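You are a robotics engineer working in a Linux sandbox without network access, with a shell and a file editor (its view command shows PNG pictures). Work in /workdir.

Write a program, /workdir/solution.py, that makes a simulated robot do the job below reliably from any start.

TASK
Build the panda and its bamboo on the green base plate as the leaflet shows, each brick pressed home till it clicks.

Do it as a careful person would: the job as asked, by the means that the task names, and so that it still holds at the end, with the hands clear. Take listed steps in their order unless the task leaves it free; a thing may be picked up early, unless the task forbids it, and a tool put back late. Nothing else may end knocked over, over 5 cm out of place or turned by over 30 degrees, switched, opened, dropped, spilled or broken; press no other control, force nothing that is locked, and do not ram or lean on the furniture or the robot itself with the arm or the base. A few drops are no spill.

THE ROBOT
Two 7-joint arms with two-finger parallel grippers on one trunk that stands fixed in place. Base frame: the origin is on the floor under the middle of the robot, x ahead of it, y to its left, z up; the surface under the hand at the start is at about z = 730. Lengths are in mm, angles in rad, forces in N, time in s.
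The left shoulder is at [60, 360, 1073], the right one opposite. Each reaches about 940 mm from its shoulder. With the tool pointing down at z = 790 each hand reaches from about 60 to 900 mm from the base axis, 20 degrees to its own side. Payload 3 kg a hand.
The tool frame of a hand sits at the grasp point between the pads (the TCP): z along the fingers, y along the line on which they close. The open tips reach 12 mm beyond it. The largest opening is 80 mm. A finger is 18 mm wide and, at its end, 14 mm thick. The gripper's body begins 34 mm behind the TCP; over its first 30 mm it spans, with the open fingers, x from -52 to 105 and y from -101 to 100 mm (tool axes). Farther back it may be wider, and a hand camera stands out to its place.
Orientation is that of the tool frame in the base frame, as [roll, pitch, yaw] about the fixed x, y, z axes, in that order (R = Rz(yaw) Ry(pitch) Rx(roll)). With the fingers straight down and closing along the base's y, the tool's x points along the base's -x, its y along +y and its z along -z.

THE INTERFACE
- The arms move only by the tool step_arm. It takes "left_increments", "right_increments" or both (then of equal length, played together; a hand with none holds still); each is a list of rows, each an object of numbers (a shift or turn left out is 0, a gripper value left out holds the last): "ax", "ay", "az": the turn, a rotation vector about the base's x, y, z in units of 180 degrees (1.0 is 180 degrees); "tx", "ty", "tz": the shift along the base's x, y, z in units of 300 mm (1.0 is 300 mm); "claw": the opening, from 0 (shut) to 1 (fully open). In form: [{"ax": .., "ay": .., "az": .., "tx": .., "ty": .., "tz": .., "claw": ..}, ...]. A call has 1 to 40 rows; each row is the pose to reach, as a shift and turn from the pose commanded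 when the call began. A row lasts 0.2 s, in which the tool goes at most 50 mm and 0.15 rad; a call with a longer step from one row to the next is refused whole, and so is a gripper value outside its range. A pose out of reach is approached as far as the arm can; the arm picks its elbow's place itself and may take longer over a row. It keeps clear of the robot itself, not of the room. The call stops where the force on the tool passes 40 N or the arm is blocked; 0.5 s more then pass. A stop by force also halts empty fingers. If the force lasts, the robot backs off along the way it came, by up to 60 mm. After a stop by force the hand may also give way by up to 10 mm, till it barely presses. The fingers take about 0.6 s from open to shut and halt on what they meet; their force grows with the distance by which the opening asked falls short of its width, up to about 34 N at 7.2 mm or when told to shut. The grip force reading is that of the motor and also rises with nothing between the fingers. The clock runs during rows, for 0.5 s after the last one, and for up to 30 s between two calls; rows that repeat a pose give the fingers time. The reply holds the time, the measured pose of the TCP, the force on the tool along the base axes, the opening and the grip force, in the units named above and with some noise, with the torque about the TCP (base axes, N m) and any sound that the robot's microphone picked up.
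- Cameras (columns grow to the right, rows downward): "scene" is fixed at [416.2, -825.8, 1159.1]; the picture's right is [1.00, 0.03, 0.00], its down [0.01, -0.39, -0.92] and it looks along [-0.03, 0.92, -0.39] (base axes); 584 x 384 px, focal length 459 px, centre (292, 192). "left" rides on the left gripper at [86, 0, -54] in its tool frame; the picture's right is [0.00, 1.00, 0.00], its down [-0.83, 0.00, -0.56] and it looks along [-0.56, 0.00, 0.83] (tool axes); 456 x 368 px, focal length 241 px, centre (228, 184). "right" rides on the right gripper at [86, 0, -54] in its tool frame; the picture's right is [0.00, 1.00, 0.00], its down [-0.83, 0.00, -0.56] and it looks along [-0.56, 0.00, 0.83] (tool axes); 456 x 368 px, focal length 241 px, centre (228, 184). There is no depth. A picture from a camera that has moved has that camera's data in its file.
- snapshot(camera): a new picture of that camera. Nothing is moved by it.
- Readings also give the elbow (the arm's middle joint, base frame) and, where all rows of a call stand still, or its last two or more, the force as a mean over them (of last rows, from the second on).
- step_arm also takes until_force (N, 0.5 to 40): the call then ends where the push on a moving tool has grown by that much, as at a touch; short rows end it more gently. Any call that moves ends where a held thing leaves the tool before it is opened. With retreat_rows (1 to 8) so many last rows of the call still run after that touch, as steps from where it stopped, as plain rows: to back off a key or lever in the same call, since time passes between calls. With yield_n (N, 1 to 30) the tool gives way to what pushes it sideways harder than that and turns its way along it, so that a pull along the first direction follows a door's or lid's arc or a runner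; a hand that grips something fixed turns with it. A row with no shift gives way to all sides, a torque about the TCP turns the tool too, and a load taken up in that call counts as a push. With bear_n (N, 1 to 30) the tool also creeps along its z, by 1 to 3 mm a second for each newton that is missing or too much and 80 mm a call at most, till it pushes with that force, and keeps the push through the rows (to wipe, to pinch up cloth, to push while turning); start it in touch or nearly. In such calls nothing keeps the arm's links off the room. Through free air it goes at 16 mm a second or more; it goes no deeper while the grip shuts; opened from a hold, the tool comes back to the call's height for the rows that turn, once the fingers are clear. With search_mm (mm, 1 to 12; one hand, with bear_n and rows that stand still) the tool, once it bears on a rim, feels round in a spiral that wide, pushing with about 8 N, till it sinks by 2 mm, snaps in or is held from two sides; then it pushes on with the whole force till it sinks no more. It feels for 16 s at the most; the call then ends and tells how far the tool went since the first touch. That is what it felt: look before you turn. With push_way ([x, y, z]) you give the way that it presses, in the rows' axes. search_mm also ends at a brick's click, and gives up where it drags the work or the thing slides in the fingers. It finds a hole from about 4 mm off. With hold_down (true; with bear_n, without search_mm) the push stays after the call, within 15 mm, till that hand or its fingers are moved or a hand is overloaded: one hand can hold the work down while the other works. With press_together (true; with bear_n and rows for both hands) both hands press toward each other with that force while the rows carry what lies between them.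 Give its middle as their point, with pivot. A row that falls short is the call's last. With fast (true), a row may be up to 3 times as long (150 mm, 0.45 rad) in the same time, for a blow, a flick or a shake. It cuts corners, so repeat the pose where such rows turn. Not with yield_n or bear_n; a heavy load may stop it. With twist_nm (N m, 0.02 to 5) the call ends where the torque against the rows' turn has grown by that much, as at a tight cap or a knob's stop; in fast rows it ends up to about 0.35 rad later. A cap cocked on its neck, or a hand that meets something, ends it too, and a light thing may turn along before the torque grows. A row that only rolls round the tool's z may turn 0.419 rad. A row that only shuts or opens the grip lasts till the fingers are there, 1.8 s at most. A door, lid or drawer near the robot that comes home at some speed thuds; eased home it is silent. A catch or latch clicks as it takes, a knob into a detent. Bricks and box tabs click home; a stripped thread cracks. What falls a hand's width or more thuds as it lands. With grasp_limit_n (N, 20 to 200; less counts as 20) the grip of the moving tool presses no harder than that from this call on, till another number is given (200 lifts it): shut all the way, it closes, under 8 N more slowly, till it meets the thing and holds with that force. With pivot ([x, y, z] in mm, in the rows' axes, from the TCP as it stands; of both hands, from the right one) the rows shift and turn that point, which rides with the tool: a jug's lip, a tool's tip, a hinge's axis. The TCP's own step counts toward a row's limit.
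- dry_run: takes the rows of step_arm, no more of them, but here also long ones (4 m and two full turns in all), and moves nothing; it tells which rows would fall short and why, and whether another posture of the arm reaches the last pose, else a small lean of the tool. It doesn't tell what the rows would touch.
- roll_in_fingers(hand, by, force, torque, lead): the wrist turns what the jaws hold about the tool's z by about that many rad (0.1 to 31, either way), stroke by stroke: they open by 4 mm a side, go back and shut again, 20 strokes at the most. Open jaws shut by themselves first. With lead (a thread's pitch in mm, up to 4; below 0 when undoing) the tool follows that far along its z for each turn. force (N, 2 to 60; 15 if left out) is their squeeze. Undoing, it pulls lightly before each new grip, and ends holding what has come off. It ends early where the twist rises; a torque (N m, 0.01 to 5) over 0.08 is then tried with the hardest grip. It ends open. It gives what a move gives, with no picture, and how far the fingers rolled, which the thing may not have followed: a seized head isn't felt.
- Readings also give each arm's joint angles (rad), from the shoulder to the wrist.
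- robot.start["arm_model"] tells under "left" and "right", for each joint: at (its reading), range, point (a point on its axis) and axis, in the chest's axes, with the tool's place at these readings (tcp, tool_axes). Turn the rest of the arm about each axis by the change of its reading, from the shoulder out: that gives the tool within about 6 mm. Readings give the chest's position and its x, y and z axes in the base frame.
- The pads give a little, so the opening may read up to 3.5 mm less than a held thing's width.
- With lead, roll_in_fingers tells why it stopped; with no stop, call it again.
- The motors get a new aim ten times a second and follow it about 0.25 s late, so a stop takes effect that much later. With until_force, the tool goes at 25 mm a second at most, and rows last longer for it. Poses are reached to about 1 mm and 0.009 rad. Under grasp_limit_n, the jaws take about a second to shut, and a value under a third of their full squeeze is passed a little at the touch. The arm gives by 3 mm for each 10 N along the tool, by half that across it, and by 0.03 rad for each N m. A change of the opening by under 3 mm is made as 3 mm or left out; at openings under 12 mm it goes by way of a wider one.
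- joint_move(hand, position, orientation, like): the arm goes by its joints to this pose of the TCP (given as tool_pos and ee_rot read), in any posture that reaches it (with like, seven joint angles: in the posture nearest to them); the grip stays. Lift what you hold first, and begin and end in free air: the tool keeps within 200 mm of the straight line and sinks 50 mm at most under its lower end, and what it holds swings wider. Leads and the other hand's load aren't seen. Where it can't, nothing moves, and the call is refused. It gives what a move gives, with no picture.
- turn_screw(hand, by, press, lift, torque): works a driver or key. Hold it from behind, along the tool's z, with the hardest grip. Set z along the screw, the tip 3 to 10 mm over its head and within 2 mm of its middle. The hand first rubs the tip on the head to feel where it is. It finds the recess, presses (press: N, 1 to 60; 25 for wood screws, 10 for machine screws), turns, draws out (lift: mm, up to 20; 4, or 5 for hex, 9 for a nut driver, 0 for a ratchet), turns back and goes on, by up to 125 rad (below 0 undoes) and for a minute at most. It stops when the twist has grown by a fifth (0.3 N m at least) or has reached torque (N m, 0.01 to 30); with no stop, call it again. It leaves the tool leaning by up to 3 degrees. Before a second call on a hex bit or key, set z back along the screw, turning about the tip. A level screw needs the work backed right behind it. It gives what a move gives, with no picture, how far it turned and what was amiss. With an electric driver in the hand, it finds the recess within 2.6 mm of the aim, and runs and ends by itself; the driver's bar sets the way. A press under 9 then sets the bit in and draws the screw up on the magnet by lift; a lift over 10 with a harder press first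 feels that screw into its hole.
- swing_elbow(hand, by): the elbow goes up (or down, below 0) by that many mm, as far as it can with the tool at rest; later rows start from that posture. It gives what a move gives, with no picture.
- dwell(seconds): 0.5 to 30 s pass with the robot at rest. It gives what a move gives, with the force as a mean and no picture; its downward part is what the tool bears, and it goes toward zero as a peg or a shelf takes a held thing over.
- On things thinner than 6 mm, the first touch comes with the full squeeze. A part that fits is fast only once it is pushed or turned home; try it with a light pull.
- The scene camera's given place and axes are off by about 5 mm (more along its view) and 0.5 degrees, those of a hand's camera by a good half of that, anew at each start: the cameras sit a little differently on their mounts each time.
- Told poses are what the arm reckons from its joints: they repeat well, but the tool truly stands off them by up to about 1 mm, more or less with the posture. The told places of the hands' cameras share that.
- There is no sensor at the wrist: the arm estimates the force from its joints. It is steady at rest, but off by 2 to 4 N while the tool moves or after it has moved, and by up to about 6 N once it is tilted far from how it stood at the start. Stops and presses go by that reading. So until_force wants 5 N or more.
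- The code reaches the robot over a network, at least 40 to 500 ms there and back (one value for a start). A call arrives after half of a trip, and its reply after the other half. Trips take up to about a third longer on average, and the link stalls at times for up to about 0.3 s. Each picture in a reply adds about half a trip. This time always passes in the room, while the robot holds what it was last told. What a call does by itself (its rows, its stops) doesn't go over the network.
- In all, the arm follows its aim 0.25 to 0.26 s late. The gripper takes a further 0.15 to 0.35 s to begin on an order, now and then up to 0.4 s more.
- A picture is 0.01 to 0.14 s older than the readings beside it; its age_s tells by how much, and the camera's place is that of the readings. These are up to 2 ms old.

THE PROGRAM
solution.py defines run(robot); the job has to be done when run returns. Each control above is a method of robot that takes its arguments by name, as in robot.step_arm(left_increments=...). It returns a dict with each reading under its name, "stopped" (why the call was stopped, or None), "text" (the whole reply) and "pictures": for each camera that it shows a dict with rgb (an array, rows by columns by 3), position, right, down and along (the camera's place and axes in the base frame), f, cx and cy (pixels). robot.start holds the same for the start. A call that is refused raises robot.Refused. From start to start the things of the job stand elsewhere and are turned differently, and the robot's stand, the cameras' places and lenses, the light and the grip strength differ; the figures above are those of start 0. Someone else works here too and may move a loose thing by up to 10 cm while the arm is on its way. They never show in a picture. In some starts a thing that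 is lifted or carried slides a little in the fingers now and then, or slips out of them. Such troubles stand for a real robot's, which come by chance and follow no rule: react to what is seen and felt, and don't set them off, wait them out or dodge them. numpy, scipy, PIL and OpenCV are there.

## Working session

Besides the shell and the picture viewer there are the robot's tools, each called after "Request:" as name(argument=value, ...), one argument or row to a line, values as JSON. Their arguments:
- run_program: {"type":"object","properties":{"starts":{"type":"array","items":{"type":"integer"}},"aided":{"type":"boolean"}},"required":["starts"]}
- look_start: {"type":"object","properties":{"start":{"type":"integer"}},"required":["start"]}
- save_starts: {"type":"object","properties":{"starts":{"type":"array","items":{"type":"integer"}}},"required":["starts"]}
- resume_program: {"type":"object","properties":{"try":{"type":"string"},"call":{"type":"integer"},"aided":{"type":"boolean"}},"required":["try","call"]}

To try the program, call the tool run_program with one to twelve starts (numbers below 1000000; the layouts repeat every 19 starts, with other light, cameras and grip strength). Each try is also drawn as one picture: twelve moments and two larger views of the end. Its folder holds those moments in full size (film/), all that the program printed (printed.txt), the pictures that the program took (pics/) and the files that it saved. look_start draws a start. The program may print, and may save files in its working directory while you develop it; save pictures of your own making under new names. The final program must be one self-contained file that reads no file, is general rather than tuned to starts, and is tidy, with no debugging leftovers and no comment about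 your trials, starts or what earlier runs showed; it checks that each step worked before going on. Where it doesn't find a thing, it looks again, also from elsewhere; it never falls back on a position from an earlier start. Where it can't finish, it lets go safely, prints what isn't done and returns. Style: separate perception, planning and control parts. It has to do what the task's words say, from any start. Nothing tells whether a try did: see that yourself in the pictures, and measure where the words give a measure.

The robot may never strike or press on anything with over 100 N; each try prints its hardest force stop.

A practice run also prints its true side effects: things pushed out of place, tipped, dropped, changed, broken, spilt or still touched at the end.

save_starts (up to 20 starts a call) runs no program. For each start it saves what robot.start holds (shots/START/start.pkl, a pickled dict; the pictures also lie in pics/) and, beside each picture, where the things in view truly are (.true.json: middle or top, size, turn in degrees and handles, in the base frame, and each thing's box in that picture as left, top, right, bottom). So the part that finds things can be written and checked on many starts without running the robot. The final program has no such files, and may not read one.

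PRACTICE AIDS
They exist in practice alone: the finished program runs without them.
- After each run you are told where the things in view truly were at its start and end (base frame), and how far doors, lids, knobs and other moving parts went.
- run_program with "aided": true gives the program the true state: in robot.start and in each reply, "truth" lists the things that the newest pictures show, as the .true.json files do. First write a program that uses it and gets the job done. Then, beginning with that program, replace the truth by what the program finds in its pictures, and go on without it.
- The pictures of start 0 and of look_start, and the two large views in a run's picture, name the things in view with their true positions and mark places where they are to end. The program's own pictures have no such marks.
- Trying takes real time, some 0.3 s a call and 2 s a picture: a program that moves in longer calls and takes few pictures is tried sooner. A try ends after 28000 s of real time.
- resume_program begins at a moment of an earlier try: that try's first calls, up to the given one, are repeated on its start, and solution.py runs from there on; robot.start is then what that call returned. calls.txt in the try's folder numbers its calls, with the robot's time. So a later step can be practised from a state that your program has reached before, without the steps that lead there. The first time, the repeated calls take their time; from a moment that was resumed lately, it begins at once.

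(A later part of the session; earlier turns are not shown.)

```bash
cd /workdir; cat src/n_scout.py; cat src/a_model.py
```

```text
# ======================================================================================
# Control: moving about and looking
# ======================================================================================

SURVEY_HEIGHT = 1030.0
SURVEY_LEAN = np.radians(20)
# Twists and leans of the hand for looking at a point. The last ones serve close to the shoulder.
VIEWPOINTS = ((0.3, 0.4), (-1.2, 0.1), (1.8, 0.1), (1.0, 0.0), (-0.5, 0.0), (2.5, 0.2), (-2.0, 0.2),
              (-2.3, -0.3), (1.5, 0.4), (-0.2, 0.55), (0.8, 0.7))


class Scout:
    """Moves one hand at a time over the table, and keeps the scene up to date."""

    def __init__(self, robot):
        self.robot, self.scene = robot, Scene()
        self.setbacks = (Setback, robot.Refused, np.linalg.LinAlgError)
        self.sounds = []
        self.arms = [Arm(robot, side, self.sounds) for side in ("right", "left")]

    def room(self):
        return Room(self.scene) if self.scene.table else None

    def go(self, arm, goal, opening=None):
        """Goes to a pose; by feel where it comes so low that a thing beside the mat could be in the way."""
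        self.make_way_for(arm)
        room = self.room()
        short = room.intrusion(goal, 0, arm.opening if opening is None else opening) if room else 0
        if not arm.follow(arm.route_to(raised(goal, short), room, CLOSE_CLEARANCE), opening):
            raise Setback(f"the {arm.side} hand fell short of its aim")
        if short and arm.feel_along([goal], 4, 6):
            raise Setback("the hand met something on its way down")

    def look_from(self, arm, tool):
        """The view from this pose, or from as near to it as the arm gets."""
        self.make_way_for(arm)
        arm.follow(arm.route_to(tool, self.room(), WIDE_CLEARANCE), None if arm.kind else FULL_OPENING)
        return arm.look()

    def park(self, arm):
        for x, y in ((380, 500), (520, 480)):
            aside = pose((x, arm.sign * y, SURVEY_HEIGHT), hand_rotation(0))
            arm.parked = arm.parked or arm.follow(arm.route_to(aside, self.room(), WIDE_CLEARANCE))
        if not arm.parked:
            raise Setback(f"the {arm.side} hand didn't get out of the way")

    def make_way_for(self, arm):
        for other in self.arms:
            if other is not arm:
                self.park(other)

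    def can_reach(self, arm, *goals):
        self.make_way_for(arm)
        return arm.reaches(*goals)

    def can_look_from(self, arm, tool):
        return strain(arm, tool) < np.inf and self.room().admits(raised(tool, -25), 0, FULL_OPENING) and self.can_reach(arm, tool)

    # ---- Getting to know the scene -----------------------------------------------------

    def survey(self, arm, shift=0.0):
        """Views of this arm's half of the table, with their colour maps."""
        views = [self.look_from(arm, pose((x + shift, arm.sign * (y + shift), SURVEY_HEIGHT), hand_rotation(0, SURVEY_LEAN)))
                 for x, y in ((390, 400), (660, 400), (660, 130), (390, 130))]
        arm.tint = arm.tint or mat_tint(views)
        return [(view, colour_maps(view, arm.tint)) for view in views]

    def explore(self):
        """Surveys the table and calibrates both cameras; begins anew if the base plate isn't seen or doesn't stay put."""
        scene, uncalibrated = self.scene, list(self.arms)
        for shift in (0, -30, 40, 0):
            looks = {arm: self.survey(arm, shift) for arm in self.arms}
            surveyed = {arm: arm.height_error for arm in self.arms}
            every = [look for own in looks.values() for look in own]
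            if scene.find_plate(every):
                scene.table = TableMap(every, scene.level)
                while uncalibrated and self.calibrate(uncalibrated[-1], uncalibrated == self.arms):
                    uncalibrated.pop()
                if not uncalibrated:
                    break
        else:
            raise Setback("the base plate couldn't be made out")
        for arm in self.arms:
            for view, _ in looks[arm]:
                view.camera = raised(view.tool, surveyed[arm] - arm.height_error) @ arm.mount
        scene.table = TableMap(every, scene.level)
        scene.loose = scene.upright_bricks(every)
        scene.table = TableMap(every, scene.level)
        scene.plate = best_front(scene, self.arms)

    def calibrate(self, arm, is_first):
        """Finds how the camera sits on the hand, from views of the base plate and a touch of its studs. Tells if it did."""
        scene, shots, level = self.scene, [], None
        easy = easy_yaw(arm, scene.plate[:3, 3]) + arm.sign * 0.4
        for twist, lean, aside in ((-1.1, 0, 45), (0, 0.3, -45), (1.1, 0, 0), (0.4, -0.2, 45), (-0.5, 0, -45), (0, 0, 0),
                                   (1.7, 0.1, 0), (-1.7, 0.1, 0)):
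            yaw = easy + arm.sign * twist
            tool = arm.camera_over(scene.plate[:3, 3] + turn((0, 0, yaw))[:, 1] * aside, 185, yaw, lean)
            if len(shots) < 3 and self.can_look_from(arm, tool):
                view = self.look_from(arm, tool)
                fit = locate_plate(view, colour_maps(view, arm.tint), scene.plate)
                if fit is None:
                    continue
                shots.append((view, fit))
                scene.set_plate(fit.pose)
                if len(shots) == 2:
                    level = self.feel_level(arm)
        if level is None or abs(level - scene.level) > 6:
            return False
        mount, plate, discord = solve_mount(shots, arm.mount, level)
        if discord > 16:
            return False
        arm.mount = mount
        if is_first:
            scene.level = level
        arm.correct_height(level - scene.level)
        scene.set_plate(plate)
        return True

    def feel_level(self, arm):
        """The mat's level, from a touch of the base plate's studs; None if they weren't felt."""
        studs = PLATE_HEIGHT + STUD_HEIGHT + TIP_REACH
        for yaw in unwound(arm, arm.tool)[6] + np.array([0, -0.8, 0.8, -1.6, 1.6]):
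            touch = pose(self.scene.plate[:3, 3] + (0, 0, studs), hand_rotation(yaw))
            if self.room().headroom(apply(touch, HAND_BODY), 4) > 4 and self.can_reach(arm, touch):
                self.go(arm, raised(touch, 20), 30)
                level = None
                if arm.feel_along([raised(touch, -8)], 2, 5):
                    arm.play([raised(arm.aim, -3)] * 2)
                    level = arm.tool[2, 3] - studs
                arm.rise(40)
                return level
        return None

    # ---- Finding things again ----------------------------------------------------------

    def look_at(self, point, distances, count):
        """Views of a point from several sides, with their colour maps, by the hand that is the nearer."""
        looks = []
        for arm in sorted(self.arms, key=lambda arm: np.linalg.norm(arm.shoulder[:2] - point[:2]) + 150 * arm.parked):
            for twist, lean in VIEWPOINTS:
                if len(looks) == count:
                    return looks
                tools = (arm.camera_over(point, distance, easy_yaw(arm, point) + arm.sign * twist, lean) for distance in distances)
                tool = next((tool for tool in tools if self.can_look_from(arm, tool)), None)
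                if tool is not None:
                    view = self.look_from(arm, tool)
                    looks.append((view, colour_maps(view, arm.tint)))
        return looks

    def find_build(self, arm):
        """Looks for the base plate anew, from higher up."""
        scene = self.scene
        for yaw, distance in product(unwound(arm, arm.tool)[6] + np.array([0, 1.2, -1.2]), (330, 420)):
            tool = arm.camera_over(scene.plate[:3, 3], distance, yaw, SURVEY_LEAN * (arm.kind is None))
            if self.can_look_from(arm, tool):
                view = self.look_from(arm, tool)
                fit = search_build(view, scene.seats, scene.plate, arm.hidden_with_load(view))
                if fit:
                    scene.set_plate(fit.pose)
                    return
        raise Setback("the base plate isn't to be found")

    def take_in(self, looks):
        """Brings the base plate's pose and the stock up to date with these views."""
        scene = self.scene
        for view, _ in looks:
            if view.shows(view.project(apply(scene.plate, loose_model(BASE_PLATE).corners()))).all():
                fit = locate_build(view, scene.seats, scene.plate) or search_build(view, scene.seats, scene.plate)
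                if fit:
                    scene.set_plate(fit.pose)
                    break
        scene.forget_gone(looks)

    def sight_lean(self):
        """How far the panda's top stands off its place, from a look at it."""
        scene = self.scene
        top = apply(scene.plate @ seat_pose(PANDA_BODY[0]), (0, 0, 80))
        for _ in range(2):
            for view, _ in self.look_at(top, (190, 240), 1):
                fit = locate_build(view, scene.seats, scene.plate)
                if fit:
                    scene.set_plate(fit.pose)
                    return panda_lean(view, scene.seats, fit.pose)
            self.find_build(min(self.arms, key=lambda arm: arm.parked))
        raise Setback("the panda couldn't be made out")

    def examine(self, kind, place, on_build=False):
        """Looks closely for a missing brick of this colour at a place, and adds it to the stock. Tells if it is of the kind.

        On the build, its colour may not show it; there it is looked for all over, about upright.
        """
        scene = self.scene
        looks = self.look_at(place, (230, 290) if on_build else (165, 210, 270), 3)
        if len(looks) < 2:
            return False
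        kinds = {kind} | {other for other in scene.needed() - scene.stock() if other.colour == kind.colour}
        seeds = [(seed, np.pi) for seed in scene.stray_places(looks, kind, place, 80)[:2]]
        seeds += [(seed, np.pi / 8) for seed in scene.perches(kind) if on_build]
        found = []
        for (seed, most_tilt), other in product(seeds, kinds):
            clearest = sorted(looks, key=lambda look: -colour_at(*look, other.colour, seed))
            found.append(locate_stray(clearest, other, seed, most_tilt, self.room().could_lie))
        best = max(filter(None, found), key=lambda sighting: sighting.quality, default=None)
        if best is None or best.quality < 0.6:
            return False
        brick = LooseBrick([best._replace(quality=SURE)], tumbled=tilt_of(best.pose) > 0.08 or best.pose[2, 3] > scene.level + 2.5)
        scene.table.clear(brick.corners())
        scene.loose.append(brick)
        return brick.kind == kind

    def hunt(self, kind, near):
        """Looks for a brick that isn't in the stock: round a place, on the build, then all over the table."""
        scene = self.scene
        scene.sort_out()
        scene.loose = [brick for brick in scene.loose if not brick.spare]
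        near = np.r_[near[:2], scene.level]
        looks = self.look_at(near, (330, 400), 2)
        self.take_in(looks)
        if any(self.examine(kind, place) for place in scene.stray_places(looks, kind, near, 230)[:3]):
            return
        if np.linalg.norm(near - scene.plate[:3, 3]) < 200 and self.examine(kind, raised(scene.plate, 30)[:3, 3], on_build=True):
            return
        looks = [look for arm in self.arms for look in self.survey(arm)]
        self.take_in(looks)
        scene.check_stock(looks)
        if not any(self.examine(kind, place) for place in scene.stray_places(looks, kind, near, 1200)[:5]):
            raise Setback(f"a {kind.name} isn't to be found")
"""Builds the brick panda and its bamboo on the green base plate, as the leaflet shows.

Parts: the bricks and the leaflet's steps; perception (colour maps, edge models fitted to the hand
cameras' pictures); planning (grips, clearances, reach); control (arm moves, picking, pressing).
Lengths are in mm, angles in rad, forces in N; poses are 4 x 4 matrices in the base frame.
"""
import re
from collections import Counter, namedtuple
from contextlib import suppress
from copy import copy
from functools import cached_property, lru_cache
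from heapq import heappop, heappush
from itertools import islice, product

import cv2
import numpy as np
from scipy.optimize import least_squares, linear_sum_assignment
from scipy.spatial.transform import Rotation

# ======================================================================================
# The bricks and the leaflet
# ======================================================================================

PITCH = 16.0
BRICK_HEIGHT = 19.2
PLATE_HEIGHT = 6.4
PLAY = 0.1                  # a brick's side stands this far inside its grid cell
STUD_RADIUS = 4.7
BORE_RADIUS = 2.8
STUD_HEIGHT = 4.2

# A kind's own frame: origin in the middle of its underside, x along its length, z up.
Kind = namedtuple("Kind", "name colour length width height")
BASE_PLATE = Kind("green base plate", "green", 10, 6, PLATE_HEIGHT)
WHITE_PLATE = Kind("white 2x2 plate", "white", 2, 2, PLATE_HEIGHT)
WHITE_1X2 = Kind("white 1x2 brick", "white", 2, 1, BRICK_HEIGHT)
WHITE_2X2 = Kind("white 2x2 brick", "white", 2, 2, BRICK_HEIGHT)
WHITE_2X4 = Kind("white 2x4 brick", "white", 4, 2, BRICK_HEIGHT)
WHITE_2X6 = Kind("white 2x6 brick", "white", 6, 2, BRICK_HEIGHT)
BLACK_1X2 = Kind("black 1x2 brick", "black", 2, 1, BRICK_HEIGHT)
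BLACK_2X2 = Kind("black 2x2 brick", "black", 2, 2, BRICK_HEIGHT)
BLACK_2X4 = Kind("black 2x4 brick", "black", 4, 2, BRICK_HEIGHT)
BLACK_2X6 = Kind("black 2x6 brick", "black", 6, 2, BRICK_HEIGHT)
GREEN_2X2 = Kind("green 2x2 brick", "green", 2, 2, BRICK_HEIGHT)
ORANGE_2X2 = Kind("orange 2x2 brick", "orange", 2, 2, BRICK_HEIGHT)

# A box with studs, square to the axes of the body that it belongs to.
Block = namedtuple("Block", "colour x y z columns rows height")


# A brick's place in the leaflet: its first stud from the plate's left and from its front, its layer,
# and whether its length runs from front to back.
Seat = namedtuple("Seat", "step kind column row layer crosswise", defaults=[False])
LEAFLET = (
    Seat(2, WHITE_2X2, 2, 3, 0),
    Seat(3, BLACK_2X4, 0, 1, 0, True), Seat(3, BLACK_2X4, 4, 1, 0, True),
    Seat(4, WHITE_2X4, 1, 3, 1), Seat(4, WHITE_PLATE, 0, 1, 1), Seat(4, WHITE_PLATE, 4, 1, 1),
    Seat(5, BLACK_2X6, 0, 3, 2),
    Seat(6, WHITE_2X6, 0, 3, 3),
    Seat(7, WHITE_2X2, 2, 3, 4), Seat(7, BLACK_1X2, 1, 3, 4, True), Seat(7, BLACK_1X2, 4, 3, 4, True),
    Seat(8, WHITE_1X2, 0, 3, 4, True), Seat(8, WHITE_1X2, 5, 3, 4, True),
    Seat(9, WHITE_2X6, 0, 3, 5),
    Seat(10, BLACK_2X2, 0, 3, 6), Seat(10, BLACK_2X2, 4, 3, 6),
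    Seat(11, GREEN_2X2, 8, 1, 0), Seat(11, ORANGE_2X2, 8, 1, 1), Seat(11, GREEN_2X2, 8, 1, 2),
)
PANDA_BODY = tuple(seat for seat in LEAFLET if seat.row == 3 and seat.layer > 0)     # the narrow stack over the legs
BRICK_KINDS = sorted({seat.kind for seat in LEAFLET})


def own_block(kind):
    return Block(kind.colour, 0.0, 0.0, 0.0, kind.length, kind.width, kind.height)


def seat_block(seat):
    """The seated brick in the base plate's frame."""
    kind = seat.kind
    columns, rows = (kind.width, kind.length) if seat.crosswise else (kind.length, kind.width)
    return Block(kind.colour, (seat.column + (columns - BASE_PLATE.length) / 2) * PITCH,
                 (seat.row + (rows - BASE_PLATE.width) / 2) * PITCH, PLATE_HEIGHT + seat.layer * BRICK_HEIGHT,
                 columns, rows, kind.height)


def seat_pose(seat):
    block = seat_block(seat)
    return flat_pose(block.x, block.y, block.z, np.pi / 2 * seat.crosswise)


def build_blocks(seats):
    return (own_block(BASE_PLATE), *map(seat_block, seats))


def half_size(kind):
    return np.array([kind.length, kind.width]) * PITCH / 2


def full_size(kind):
    """Length, width and height with the studs."""
    return np.r_[2 * half_size(kind), kind.height + STUD_HEIGHT]


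def is_thin(kind):
    return kind.height == PLATE_HEIGHT


def symmetry(kind):
    return np.pi / 2 if kind.length == kind.width else np.pi


# ======================================================================================
# Geometry
# ======================================================================================

UP = np.array([0.0, 0.0, 1.0])


def turn(vector):
    return Rotation.from_rotvec(vector).as_matrix()


def turn_vector(matrix):
    return Rotation.from_matrix(matrix[:3, :3]).as_rotvec()


def pose(position=(0, 0, 0), rotation=None):
    matrix = np.eye(4)
    matrix[:3, 3] = position
    if rotation is not None:
        matrix[:3, :3] = rotation
    return matrix


def flat_pose(x, y, z, yaw):
    return pose((x, y, z), turn((0, 0, yaw)))


def inverse(matrix):
    return pose(-matrix[:3, :3].T @ matrix[:3, 3], matrix[:3, :3].T)


def apply(matrix, points):
    return np.asarray(points, float) @ matrix[:3, :3].T + matrix[:3, 3]


def nudged(matrix, step):
    """The pose shifted by step[:3] and turned about its origin by step[3:], in the outer frame's axes."""
    return pose(matrix[:3, 3] + step[:3], turn(step[3:]) @ matrix[:3, :3])


def raised(matrix, height):
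    return pose((0, 0, height)) @ matrix


def difference(matrix, reference):
    """The step that nudges reference into matrix."""
    return np.r_[matrix[:3, 3] - reference[:3, 3], turn_vector(matrix[:3, :3] @ reference[:3, :3].T)]


def is_near(matrix, reference):
    step = difference(matrix, reference)
    return np.linalg.norm(step[:3]) < 6 and np.linalg.norm(step[3:]) < 0.1


def yaw_of(matrix):
    return np.arctan2(matrix[1, 0], matrix[0, 0])


def tilt_of(matrix):
    return np.arccos(np.clip(matrix[2, 2], -1, 1))


def wrapped(angle, period=2 * np.pi):
    return (angle + period / 2) % period - period / 2


def unit(vector):
    return vector / np.linalg.norm(vector)


def swing_between(start, end):
    """The shortest turn, as a vector, that takes one direction into the other."""
    axis = np.cross(start, end)
    return axis * np.arctan2(np.linalg.norm(axis), np.dot(start, end)) / max(np.linalg.norm(axis), 1e-9)


def box_corners(low, high):
    return np.array(list(product(*zip(low, high))), float)


def box_surface(low, high, spacing):
    axes = [np.linspace(a, b, int(np.ceil((b - a) / spacing)) + 1) for a, b in zip(low, high)]
    grid = np.stack(np.meshgrid(*axes), -1).reshape(-1, 3)
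    return grid[((grid == low) | (grid == high)).any(1)]


@lru_cache(maxsize=None)
def brick_surface(kind):
    """Points all over a brick, in its own frame."""
    half = half_size(kind)
    studs = half - PITCH / 2 + STUD_RADIUS
    return np.r_[box_surface((*-half, 0), (*half, kind.height), 8),
                 box_surface((*-studs, kind.height), (*studs, kind.height + STUD_HEIGHT), 8)]
```

```bash
cd /workdir; for r in 034 035 036 037 038; do for d in runs/${r}_*; do grep -n "STOP" $d/log.txt | grep -v "left the tool" | cut -c1-170 | sed "s|^|$(basename $d) |"; done; done | head -60; grep -n -B6 -A10 "STOP" runs/038_start141/log.txt | cut -c1-220 | head -90
```

```text
034_start67 295: 637.9    STOP stopped in row 9 (right hand): the force on the tool passed its limit at 40 N (the readings are from after the stop); the commanded pose is now the mea
034_start71 39: 187.8    STOP stopped in row 15 (left hand): the force on the tool passed its limit at 40 N (the readings are from after the stop); the commanded pose is now the meas
035_start78 132: 366.4    STOP stopped in row 6 (left hand): the force on the tool passed its limit at 40 N (the readings are from after the stop); the commanded pose is now the meas
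035_start87 118: 276.1    STOP stopped in row 4 (left hand): the force on the tool passed its limit at 40 N (the readings are from after the stop); the commanded pose is now the meas
036_start43 47: 190.7    STOP stopped in row 15 (left hand): the force on the tool passed its limit at 40 N (the readings are from after the stop); the commanded pose is now the meas
036_start43 96: 279.3    STOP stopped in row 16 (left hand): the force on the tool passed its limit at 40 N (the readings are from after the stop); the commanded pose is now the meas
036_start43 137: 352.6    STOP stopped in row 15 (left hand): the force on the tool passed its limit at 40 N (the readings are from after the stop); the commanded pose is now the mea
036_start43 146: 366.4    STOP stopped in row 16 (left hand): the force on the tool passed its limit at 40 N (the readings are from after the stop); the commanded pose is now the mea
036_start43 155: 380.5    STOP stopped in row 15 (left hand): the force on the tool passed its limit at 40 N (the readings are from after the stop); the commanded pose is now the mea
036_start43 164: 395.0    STOP stopped in row 19 (left hand): the force on the tool passed its limit at 40 N (the readings are from after the stop); the commanded pose is now the mea
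036_start43 181: 425.2    STOP stopped in row 18 (left hand): the force on the tool passed its limit at 40 N (the readings are from after the stop); the commanded pose is now the mea
036_start51 48: 173.8    STOP stopped in row 15 (left hand): the force on the tool passed its limit at 40 N (the readings are from after the stop); the commanded pose is now the meas
037_start121 253: 670.8    STOP stopped in row 9 (left hand): the force on the tool passed its limit at 40 N (the readings are from after the stop); the commanded pose is now the meas
037_start122 40: 162.3    STOP stopped in row 13 (right hand): the force on the tool passed its limit at 40 N (the readings are from after the stop); the commanded pose is now the mea
037_start122 221: 517.5    STOP stopped in row 3 (right hand): the force on the tool passed its limit at 40 N (the readings are from after the stop); the commanded pose is now the mea
037_start127 69: 218.3    STOP stopped in row 14 (left hand): the force on the tool passed its limit at 40 N (the readings are from after the stop); the commanded pose is now the meas
037_start128 430:1066.7    STOP stopped in row 9 (left hand): the force on the tool passed its limit at 40 N (the readings are from after the stop); the commanded pose is now the meas
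038_start132 361: 858.7    STOP stopped in row 3 (left hand): the force on the tool passed its limit at 45 N (the readings are from after the stop); the commanded pose is now the meas
038_start132 362: 859.8    STOP stopped in row 3 (left hand): the force on the tool passed its limit at 55 N (the readings are from after the stop); the commanded pose is now the meas
038_start132 369: 867.2    STOP stopped in row 3 (left hand): the force on the tool passed its limit at 42 N (the readings are from after the stop); the commanded pose is now the meas
038_start132 373: 872.9    STOP stopped in row 3 (left hand): the force on the tool passed its limit at 43 N (the readings are from after the stop); the commanded pose is now the meas
038_start132 374: 874.0    STOP stopped in row 3 (left hand): the force on the tool passed its limit at 41 N (the readings are from after the stop); the commanded pose is now the meas
038_start136 378: 881.6    STOP stopped in row 6 (right hand): the force on the tool passed its limit at 40 N (the readings are from after the stop); the commanded pose is now the mea
038_start140 221: 500.2    STOP stopped in row 6 (left hand): the force on the tool passed its limit at 40 N (the readings are from after the stop); the commanded pose is now the meas
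038_start141 242: 607.9    STOP stopped in row 10 (right hand): the force on the tool passed its limit at 42 N (the readings are from after the stop); the commanded pose is now the me
038_start141 386:1002.7    STOP stopped in row 6 (right hand): the force on the tool passed its limit at 40 N (the readings are from after the stop); the commanded pose is now the mea
038_start141 393:1012.5    STOP stopped in row 12 (right hand): the force on the tool passed its limit at 40 N (the readings are from after the stop); the commanded pose is now the me
038_start142 307: 676.2    STOP stopped in row 3 (right hand): the force on the tool passed its limit at 44 N (the readings are from after the stop); the commanded pose is now the mea
038_start142 308: 677.4    STOP stopped in row 3 (right hand): the force on the tool passed its limit at 50 N (the readings are from after the stop); the commanded pose is now the mea
038_start142 314: 685.9    STOP stopped in row 9 (right hand): the force on the tool passed its limit at 42 N (the readings are from after the stop); the commanded pose is now the mea
038_start142 319: 691.3    STOP stopped in row 2 (right hand): the force on the tool passed its limit at 45 N (the readings are from after the stop); the commanded pose is now the mea
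038_start142 320: 692.4    STOP stopped in row 3 (right hand): the force on the tool passed its limit at 43 N (the readings are from after the stop); the commanded pose is now the mea
038_start142 327: 702.3    STOP stopped in row 2 (right hand): the force on the tool passed its limit at 50 N (the readings are from after the stop); the commanded pose is now the mea
038_start142 328: 703.5    STOP stopped in row 3 (right hand): the force on the tool passed its limit at 45 N (the readings are from after the stop); the commanded pose is now the mea
038_start142 335: 718.7    STOP stopped in row 2 (right hand): the force on the tool passed its limit at 50 N (the readings are from after the stop); the commanded pose is now the mea
038_start142 336: 719.8    STOP stopped in row 3 (right hand): the force on the tool passed its limit at 43 N (the readings are from after the stop); the commanded pose is now the mea
038_start143 343: 770.7    STOP stopped in row 17 (right hand): the force on the tool passed its limit at 40 N (the readings are from after the stop); the commanded pose is now the me
038_start143 418: 816.1    STOP stopped in row 8 (right hand): the force on the tool passed its limit at 49 N (the readings are from after the stop); the commanded pose is now the mea
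038_start143 428: 822.0    STOP stopped in row 6 (right hand): the force on the tool passed its limit at 40 N (the readings are from after the stop); the commanded pose is now the mea
236- 595.2     press_held [ 0.6 -1.8  4.8] rel [0.2 0.1 1.2] [-15.7  17.6  -1.1]
237- 595.2  #54 held 0.70 [ 0.1 -0.  -0.2  1.5  0.  -1.4]
238- 597.6    fingers 39.7 39.6
239- 600.1    fingers 0 0.0
240- 603.6    feel 5 touch left [0.2 0.7 6.7] F [0.2 0.2 1.2] w 0.0
241- 607.9    HEARD click
242: 607.9    STOP stopped in row 10 (right hand): the force on the tool passed its limit at 42 N (the readings are from after the stop); the commanded pose is now the measured one
243- 607.9     bear [-0.2  0.5  0.9]
244- 609.5    knead 30.0 h 1.1 [0.8 0.  0. ] lean 0
245- 609.5    tipheight 1.1 7 0 owed 0
246- 609.5 == seat 8 white 2x2 brick cpu 74 21:09:07 call 331
247- 609.5  move right white 2x2 brick direct [471.3 217.1 756.7] w 32.0 lean 0 up [0. 0. 1.]
248- 614.1  #55 identify white 2x2 brick ->  [471.5 218.7 737. ] [ 0.2  1.7 -0.2  0.1 -0.1  1.2]
249- 617.8    feel 7 free left [-0.2  0.1  0.9] F [-0.6 -0.2  0.2] w 43.2
250- 619.7    fingers 0 30.7
251- 623.4  #56 held 0.58 [ 0.1  0.1  1.   0.  -0.   0.5]
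252- 623.4  #56 build 0.65 [-0.2  0.5  0.3  0.4  1.3 -1.7]
--
325- 811.5  move left white 1x2 brick RELOCATE [ 300.4 -248.1  756.2] w 16.0 lean 0 up [0. 0. 1.]
326- 820.1  #75 identify white 1x2 brick ->  [ 304.1 -248.9  737. ] [-0.7 -1.7  0.3 -0.1 -0.1  1.8]
327- 823.8    feel 7 free left [0.8 0.4 0.2] F [0.2 1.  1.4] w 26.9
328- 825.0    fingers 0 14.6
329- 825.0    laying [0. 0. 1.] True lean 0 [-0. -0. 10.]
330- 827.7    HEARD thud
331: 827.7    STOP stopped in row 7 (left hand): the held thing left the tool; the commanded pose is now the measured one
332- 827.7 SETBACK the brick slipped out of the fingers
333- 829.2    fingers 9.0 10.1
334- 842.8  #76 build 0.52 [ 1.7  2.  -0.3 -0.9  2.3  1.1]
335- 842.8  strays white 1x2 brick [76, 77] near [ 348.3 -174.4  736.9] 230 [ 310.4 -233.3  750.1] [ 361.4 -241.8  835.2]
336- 860.1  strays white 1x2 brick [78, 79, 80] near [ 310.4 -233.3  750.1] 80 [ 311.  -233.3  749.6] [ 358.9 -274.   864.3]
337- 860.1   stray fit white 1x2 brick [ 311.  -233.3  749.6] ('1.09', array([ 310.2, -234. ,  746.5]), 'z', array([ 0., -0., 10.]))
338- 860.1   stray fit white 1x2 brick [ 358.9 -274.   864.3] None
339- 860.1  EXAMINE True False
340- 870.7  move left white 1x2 brick RELOCATE [ 309.  -234.3  758. ] w 16.0 lean 12 up [0. 0. 1.]
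341- 875.9  #81 identify white 1x2 brick ->  [ 310.  -235.2  737. ] [-0.2 -1.2  0.1 -2.1 -3.8 -1.5]
--
380- 990.7  #91 held 0.69 [ 0.   0.1 -0.3  1.9 -0.4 -7.9]
381- 990.7 INPLACE True
382- 992.8    fingers 39.7 39.8
383- 995.5    fingers 0 0.0
384- 999.0    feel 5 touch left [-0.5  0.3  5.7] F [-1.8  1.1  1.4] w 0.0
385-1000.7    HEARD click
386:1002.7    STOP stopped in row 6 (right hand): the force on the tool passed its limit at 40 N (the readings are from after the stop); the commanded pose is now the measured one
387-1002.7     bear [-1.4 -4.5  8. ]
388-1004.3    HEARD pop, pop
389-1004.3    text ['heard: pop, pop']
390-1004.3    knead 30.0 h 1.2 [-0.2  0.9  0. ] lean 0
391-1007.8    feel 5 touch left [-0.4  0.6  5.7] F [-1.1  0.3  1.8] w 0.0
392-1012.5    HEARD click
393:1012.5    STOP stopped in row 12 (right hand): the force on the tool passed its limit at 40 N (the readings are from after the stop); the commanded pose is now the measured one
394-1012.5     bear [-0.9 -0.7  2.3]
395-1014.1    knead 30.0 h 0.7 [1.  0.5 0. ] lean 0
396-1017.4    feel 5 touch left [0.4 0.5 5.7] F [-0.9 -1.4  0.6] w 0.0
397-1022.6     bear [-5.4 -0.4 29.4]
398-1024.2    knead 30.0 h 0.2 [0.4 0.1 0. ] lean 0
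399-1024.2    tipheight 0.2 13 0 owed 1
400-1027.8  #92 build 0.57 [ 0.2  1.3  0.4 -3.   2.  -2.1]
401-1027.8  #92 LEAN [0. 0.]
402-1033.9    feel 5 touch left [0.6 0.1 5.4] F [-1.4 -0.3  0.6] w 0.0
403-1039.2     bear [-1.5 -4.7 33.8]
```

```bash
cd /workdir; sed -n 295,345p runs/038_start142/log.txt | cut -c1-200; echo; sed -n 352,385p runs/038_start132/log.txt | cut -c1-200; grep -h " bear " runs/03[4-8]*/log.txt | awk '{print}' | sed 's/.*\[//; s/\]//' | awk '{print int($3/3)*3}' | sort -n | uniq -c
```

```text
 660.4     lower_onto [ 0.3 -0.5  0.9] rel [-0.4 -0.9  7.8] [-0.4  0.4 -2.8]
 661.3     lower_onto [-0.3 -0.5  0.6] rel [-0.6  0.9  7.2] [ 1.6  1.4 -2.8]
 662.2     lower_onto [0.3 0.7 0.9] rel [-0.5 -0.6  6.1] [-0.4  0.4 -2.8]
 664.5    feel 27.0 touch left [ 3.2  1.2 13.7] F [ 1.3 -1.4  0. ] w 31.0 rel [-0.5 -0.2  2.4] [-0.4  0.4 -2.8]
 665.9    feel 35 free left [1.9 0.6 6.7] F [-4.3 -6.8 30.8] w 31.0 rel [-0.6 -0.3  0.4] [-14.4  15.4   0.2]
 667.0     press_held [-1.4 -2.5  6.7] rel [-0.7 -0.1  0.5] [-14.4  15.4   2.2]
 667.0  #62 held 0.72 [-0.   0.1 -0.1  0.6 -0.   1.6]
 669.5    fingers 40.0 40.0
 671.8    fingers 0 0.0
 675.0    feel 5 touch left [-0.  -0.   6.1] F [0.2 0.9 1.3] w 0.0
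 676.2    HEARD click, pop, pop
 676.2    text ['heard: click, pop, pop']
 676.2    STOP stopped in row 3 (right hand): the force on the tool passed its limit at 44 N (the readings are from after the stop); the commanded pose is now the measured one
 677.4    STOP stopped in row 3 (right hand): the force on the tool passed its limit at 50 N (the readings are from after the stop); the commanded pose is now the measured one
 677.4     bear [-0.5 -2.   3.5]
 678.9    knead 30.0 h 0.5 [ 0.1 -0.   0. ] lean 0
 682.0    feel 5 touch left [ 0.3 -1.1  5.6] F [0.3 1.4 2.1] w 0.0
 685.9    HEARD pop, pop
 685.9    text ['heard: pop, pop']
 685.9    STOP stopped in row 9 (right hand): the force on the tool passed its limit at 42 N (the readings are from after the stop); the commanded pose is now the measured one
 685.9     bear [-2.8  1.6  5.7]
 687.3    knead 30.0 h 0.5 [0.4 0.1 0. ] lean 0
 690.2    feel 5 touch left [-0.1 -0.6  5.7] F [0.6 0.4 1.5] w 0.0
 691.3    HEARD click
 691.3    STOP stopped in row 2 (right hand): the force on the tool passed its limit at 45 N (the readings are from after the stop); the commanded pose is now the measured one
 692.4    STOP stopped in row 3 (right hand): the force on the tool passed its limit at 43 N (the readings are from after the stop); the commanded pose is now the measured one
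 692.4     bear [-1.7 -0.1  3.7]
 693.9    knead 30.0 h 0.2 [0.4 1.  0. ] lean 0
 693.9    tipheight 0.2 13 0 owed 3
 696.1  #63 build 0.65 [ 0.7  1.1 -0.  -0.3  2.7 -2.1]
 696.1  #63 LEAN [ 0.1 -0.1]
 701.3    feel 5 touch left [0.5 0.8 5.1] F [ 0.2 -0.8  2.8] w 0.0
 702.3    STOP stopped in row 2 (right hand): the force on the tool passed its limit at 50 N (the readings are from after the stop); the commanded pose is now the measured one
 703.5    STOP stopped in row 3 (right hand): the force on the tool passed its limit at 45 N (the readings are from after the stop); the commanded pose is now the measured one
 703.5     bear [ 0.1 -0.3  3. ]
 704.9    knead 30.0 h 0.3 [-0.   0.2  0. ] lean 0
 708.2    feel 5 touch left [0.8 0.5 5.2] F [-0.4  0.1  0. ] w 0.0
 713.1     bear [-1.2 -2.7 32.4]
 714.6    knead 30.0 h 0.0 [ 0.  -0.4  0. ] lean 0
 717.6    feel 5 touch left [ 0.3 -0.6  5.4] F [0.1 0.5 2.6] w 0.0
 718.7    STOP stopped in row 2 (right hand): the force on the tool passed its limit at 50 N (the readings are from after the stop); the commanded pose is now the measured one
 719.8    STOP stopped in row 3 (right hand): the force on the tool passed its limit at 43 N (the readings are from after the stop); the commanded pose is now the measured one
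 719.8     bear [-1.2 -0.3  4.1]
 721.3    knead 30.0 h 0.3 [ 0.9 -0.2  0. ] lean 0
 721.3    tipheight 0.3 13 0 owed 3
 721.3 == seat 14 black 2x2 brick cpu 94 21:12:30 call 429
 721.3  move right black 2x2 brick direct [548.3  88.4 756. ] w 32.0 lean 0 up [0. 0. 1.]
 727.5  #64 identify black 2x2 brick ->  [546.4  87.9 736.7] [-1.9 -0.5  0.2  0.   0.1 23.4]
 731.5    feel 7 free left [ 0.5  0.4 -0.1] F [ 0.1 -1.4  1. ] w 43.5
 733.2    fingers 0 31.0
 736.6  #65 held 0.62 [-0.1 -0.2 -1.5 -0.1  0.1  0.9]

 830.9     bear [ 3.1  0.7 29.8]
 832.5    knead 30.0 h 0.1 [-0.3 -0.3  0. ] lean 0
 835.8    feel 5 touch left [-0.5 -0.4  5.3] F [1.1 2.6 1.5] w 0.0
 840.8     bear [-3.3  0.9 30.9]
 842.3    knead 30.0 h 0.1 [ 0.5 -0.4  0. ] lean 0
 842.3    tipheight 0.1 13 0 owed 1
 851.1  #83 build 0.50 [ 0.  -0.3  0.3  0.9  1.5 10.9]
 851.1  #83 LEAN [ 0. -0.]
 857.5    feel 5 touch left [ 1.4 -0.1  5.3] F [1.1 0.3 1.2] w 0.0
 858.7    STOP stopped in row 3 (left hand): the force on the tool passed its limit at 45 N (the readings are from after the stop); the commanded pose is now the measured one
 859.8    STOP stopped in row 3 (left hand): the force on the tool passed its limit at 55 N (the readings are from after the stop); the commanded pose is now the measured one
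 859.8     bear [ 0.9 -0.4  4.7]
 861.3    HEARD pop
 861.3    text ['heard: pop']
 861.3    knead 30.0 h 0.6 [-0.7 -0.8  0. ] lean 0
 864.5    HEARD click
 864.5    feel 5 touch left [-0.1  0.6  5.4] F [ 1.6 -0.3 -0.7] w 0.0
 867.2    STOP stopped in row 3 (left hand): the force on the tool passed its limit at 42 N (the readings are from after the stop); the commanded pose is now the measured one
 867.2     bear [-0.4 -0.4  3.6]
 868.7    knead 30.0 h 0.3 [0.1 0.4 0. ] lean 0
 871.8    feel 5 touch left [-0.1  0.8  5.5] F [ 1.3 -1.3  0. ] w 0.0
 872.9    STOP stopped in row 3 (left hand): the force on the tool passed its limit at 43 N (the readings are from after the stop); the commanded pose is now the measured one
 874.0    STOP stopped in row 3 (left hand): the force on the tool passed its limit at 41 N (the readings are from after the stop); the commanded pose is now the measured one
 874.0     bear [-0.1  0.7  3. ]
 875.5    knead 30.0 h 0.4 [0.1 0.1 0. ] lean 0
 875.5    tipheight 0.4 13 0 owed 1
 875.5 == seat 14 black 2x2 brick cpu 106 21:16:41 call 512
 875.5  move left black 2x2 brick direct [294.3 -44.  755.6] w 32.0 lean 0 up [0. 0. 1.]
 882.0  #84 identify black 2x2 brick ->  [286.2 -43.2 736.1] [ -8.2   0.9  -0.1  -0.1  -0.1 172.9]
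 885.6    feel 7 free left [ 0.4  0.2 -0.5] F [ 1.6 -0.2  0. ] w 43.2
 887.4    fingers 0 30.9
 890.1  #85 held 0.56 [ 0.   0.  -1.1  0.9  0.1 -0.6]
 890.1  #85 build 0.62 [ 0.6 -0.5  0.2  2.3  3.7  2.9]
 892.2    feel 7 free left [0.1 0.6 0.2] F [ 1.1 -1.3 -1.2] w 30.9 rel [0.2 0.1 9.2] [-4.  -2.5  2. ]
      3 0
      8 3
      3 6
     49 15
     85 18
      6 21
      2 24
     33 27
     66 30
      6 33
```

```bash
cd /workdir; head -30 runs/038_start142/calls.txt
```

```text
1 2.6 s step_arm
2 4.9 s step_arm
3 5.1 s snapshot
4 7.2 s step_arm
5 7.4 s snapshot
6 9.6 s step_arm
7 9.8 s snapshot
8 12.1 s step_arm
9 12.2 s snapshot
10 15.1 s step_arm
11 16.6 s step_arm
12 16.8 s snapshot
13 18.9 s step_arm
14 19.1 s snapshot
15 21.3 s step_arm
16 21.4 s snapshot
17 23.8 s step_arm
18 23.9 s snapshot
19 28.1 s dry_run
20 33.0 s step_arm
21 33.1 s snapshot
22 35.2 s dry_run
23 38.1 s step_arm
24 38.3 s snapshot
25 40.4 s dry_run
26 42.0 s step_arm
27 45.3 s step_arm
28 46.3 s step_arm
29 47.2 s step_arm
30 47.4 s dry_run
```

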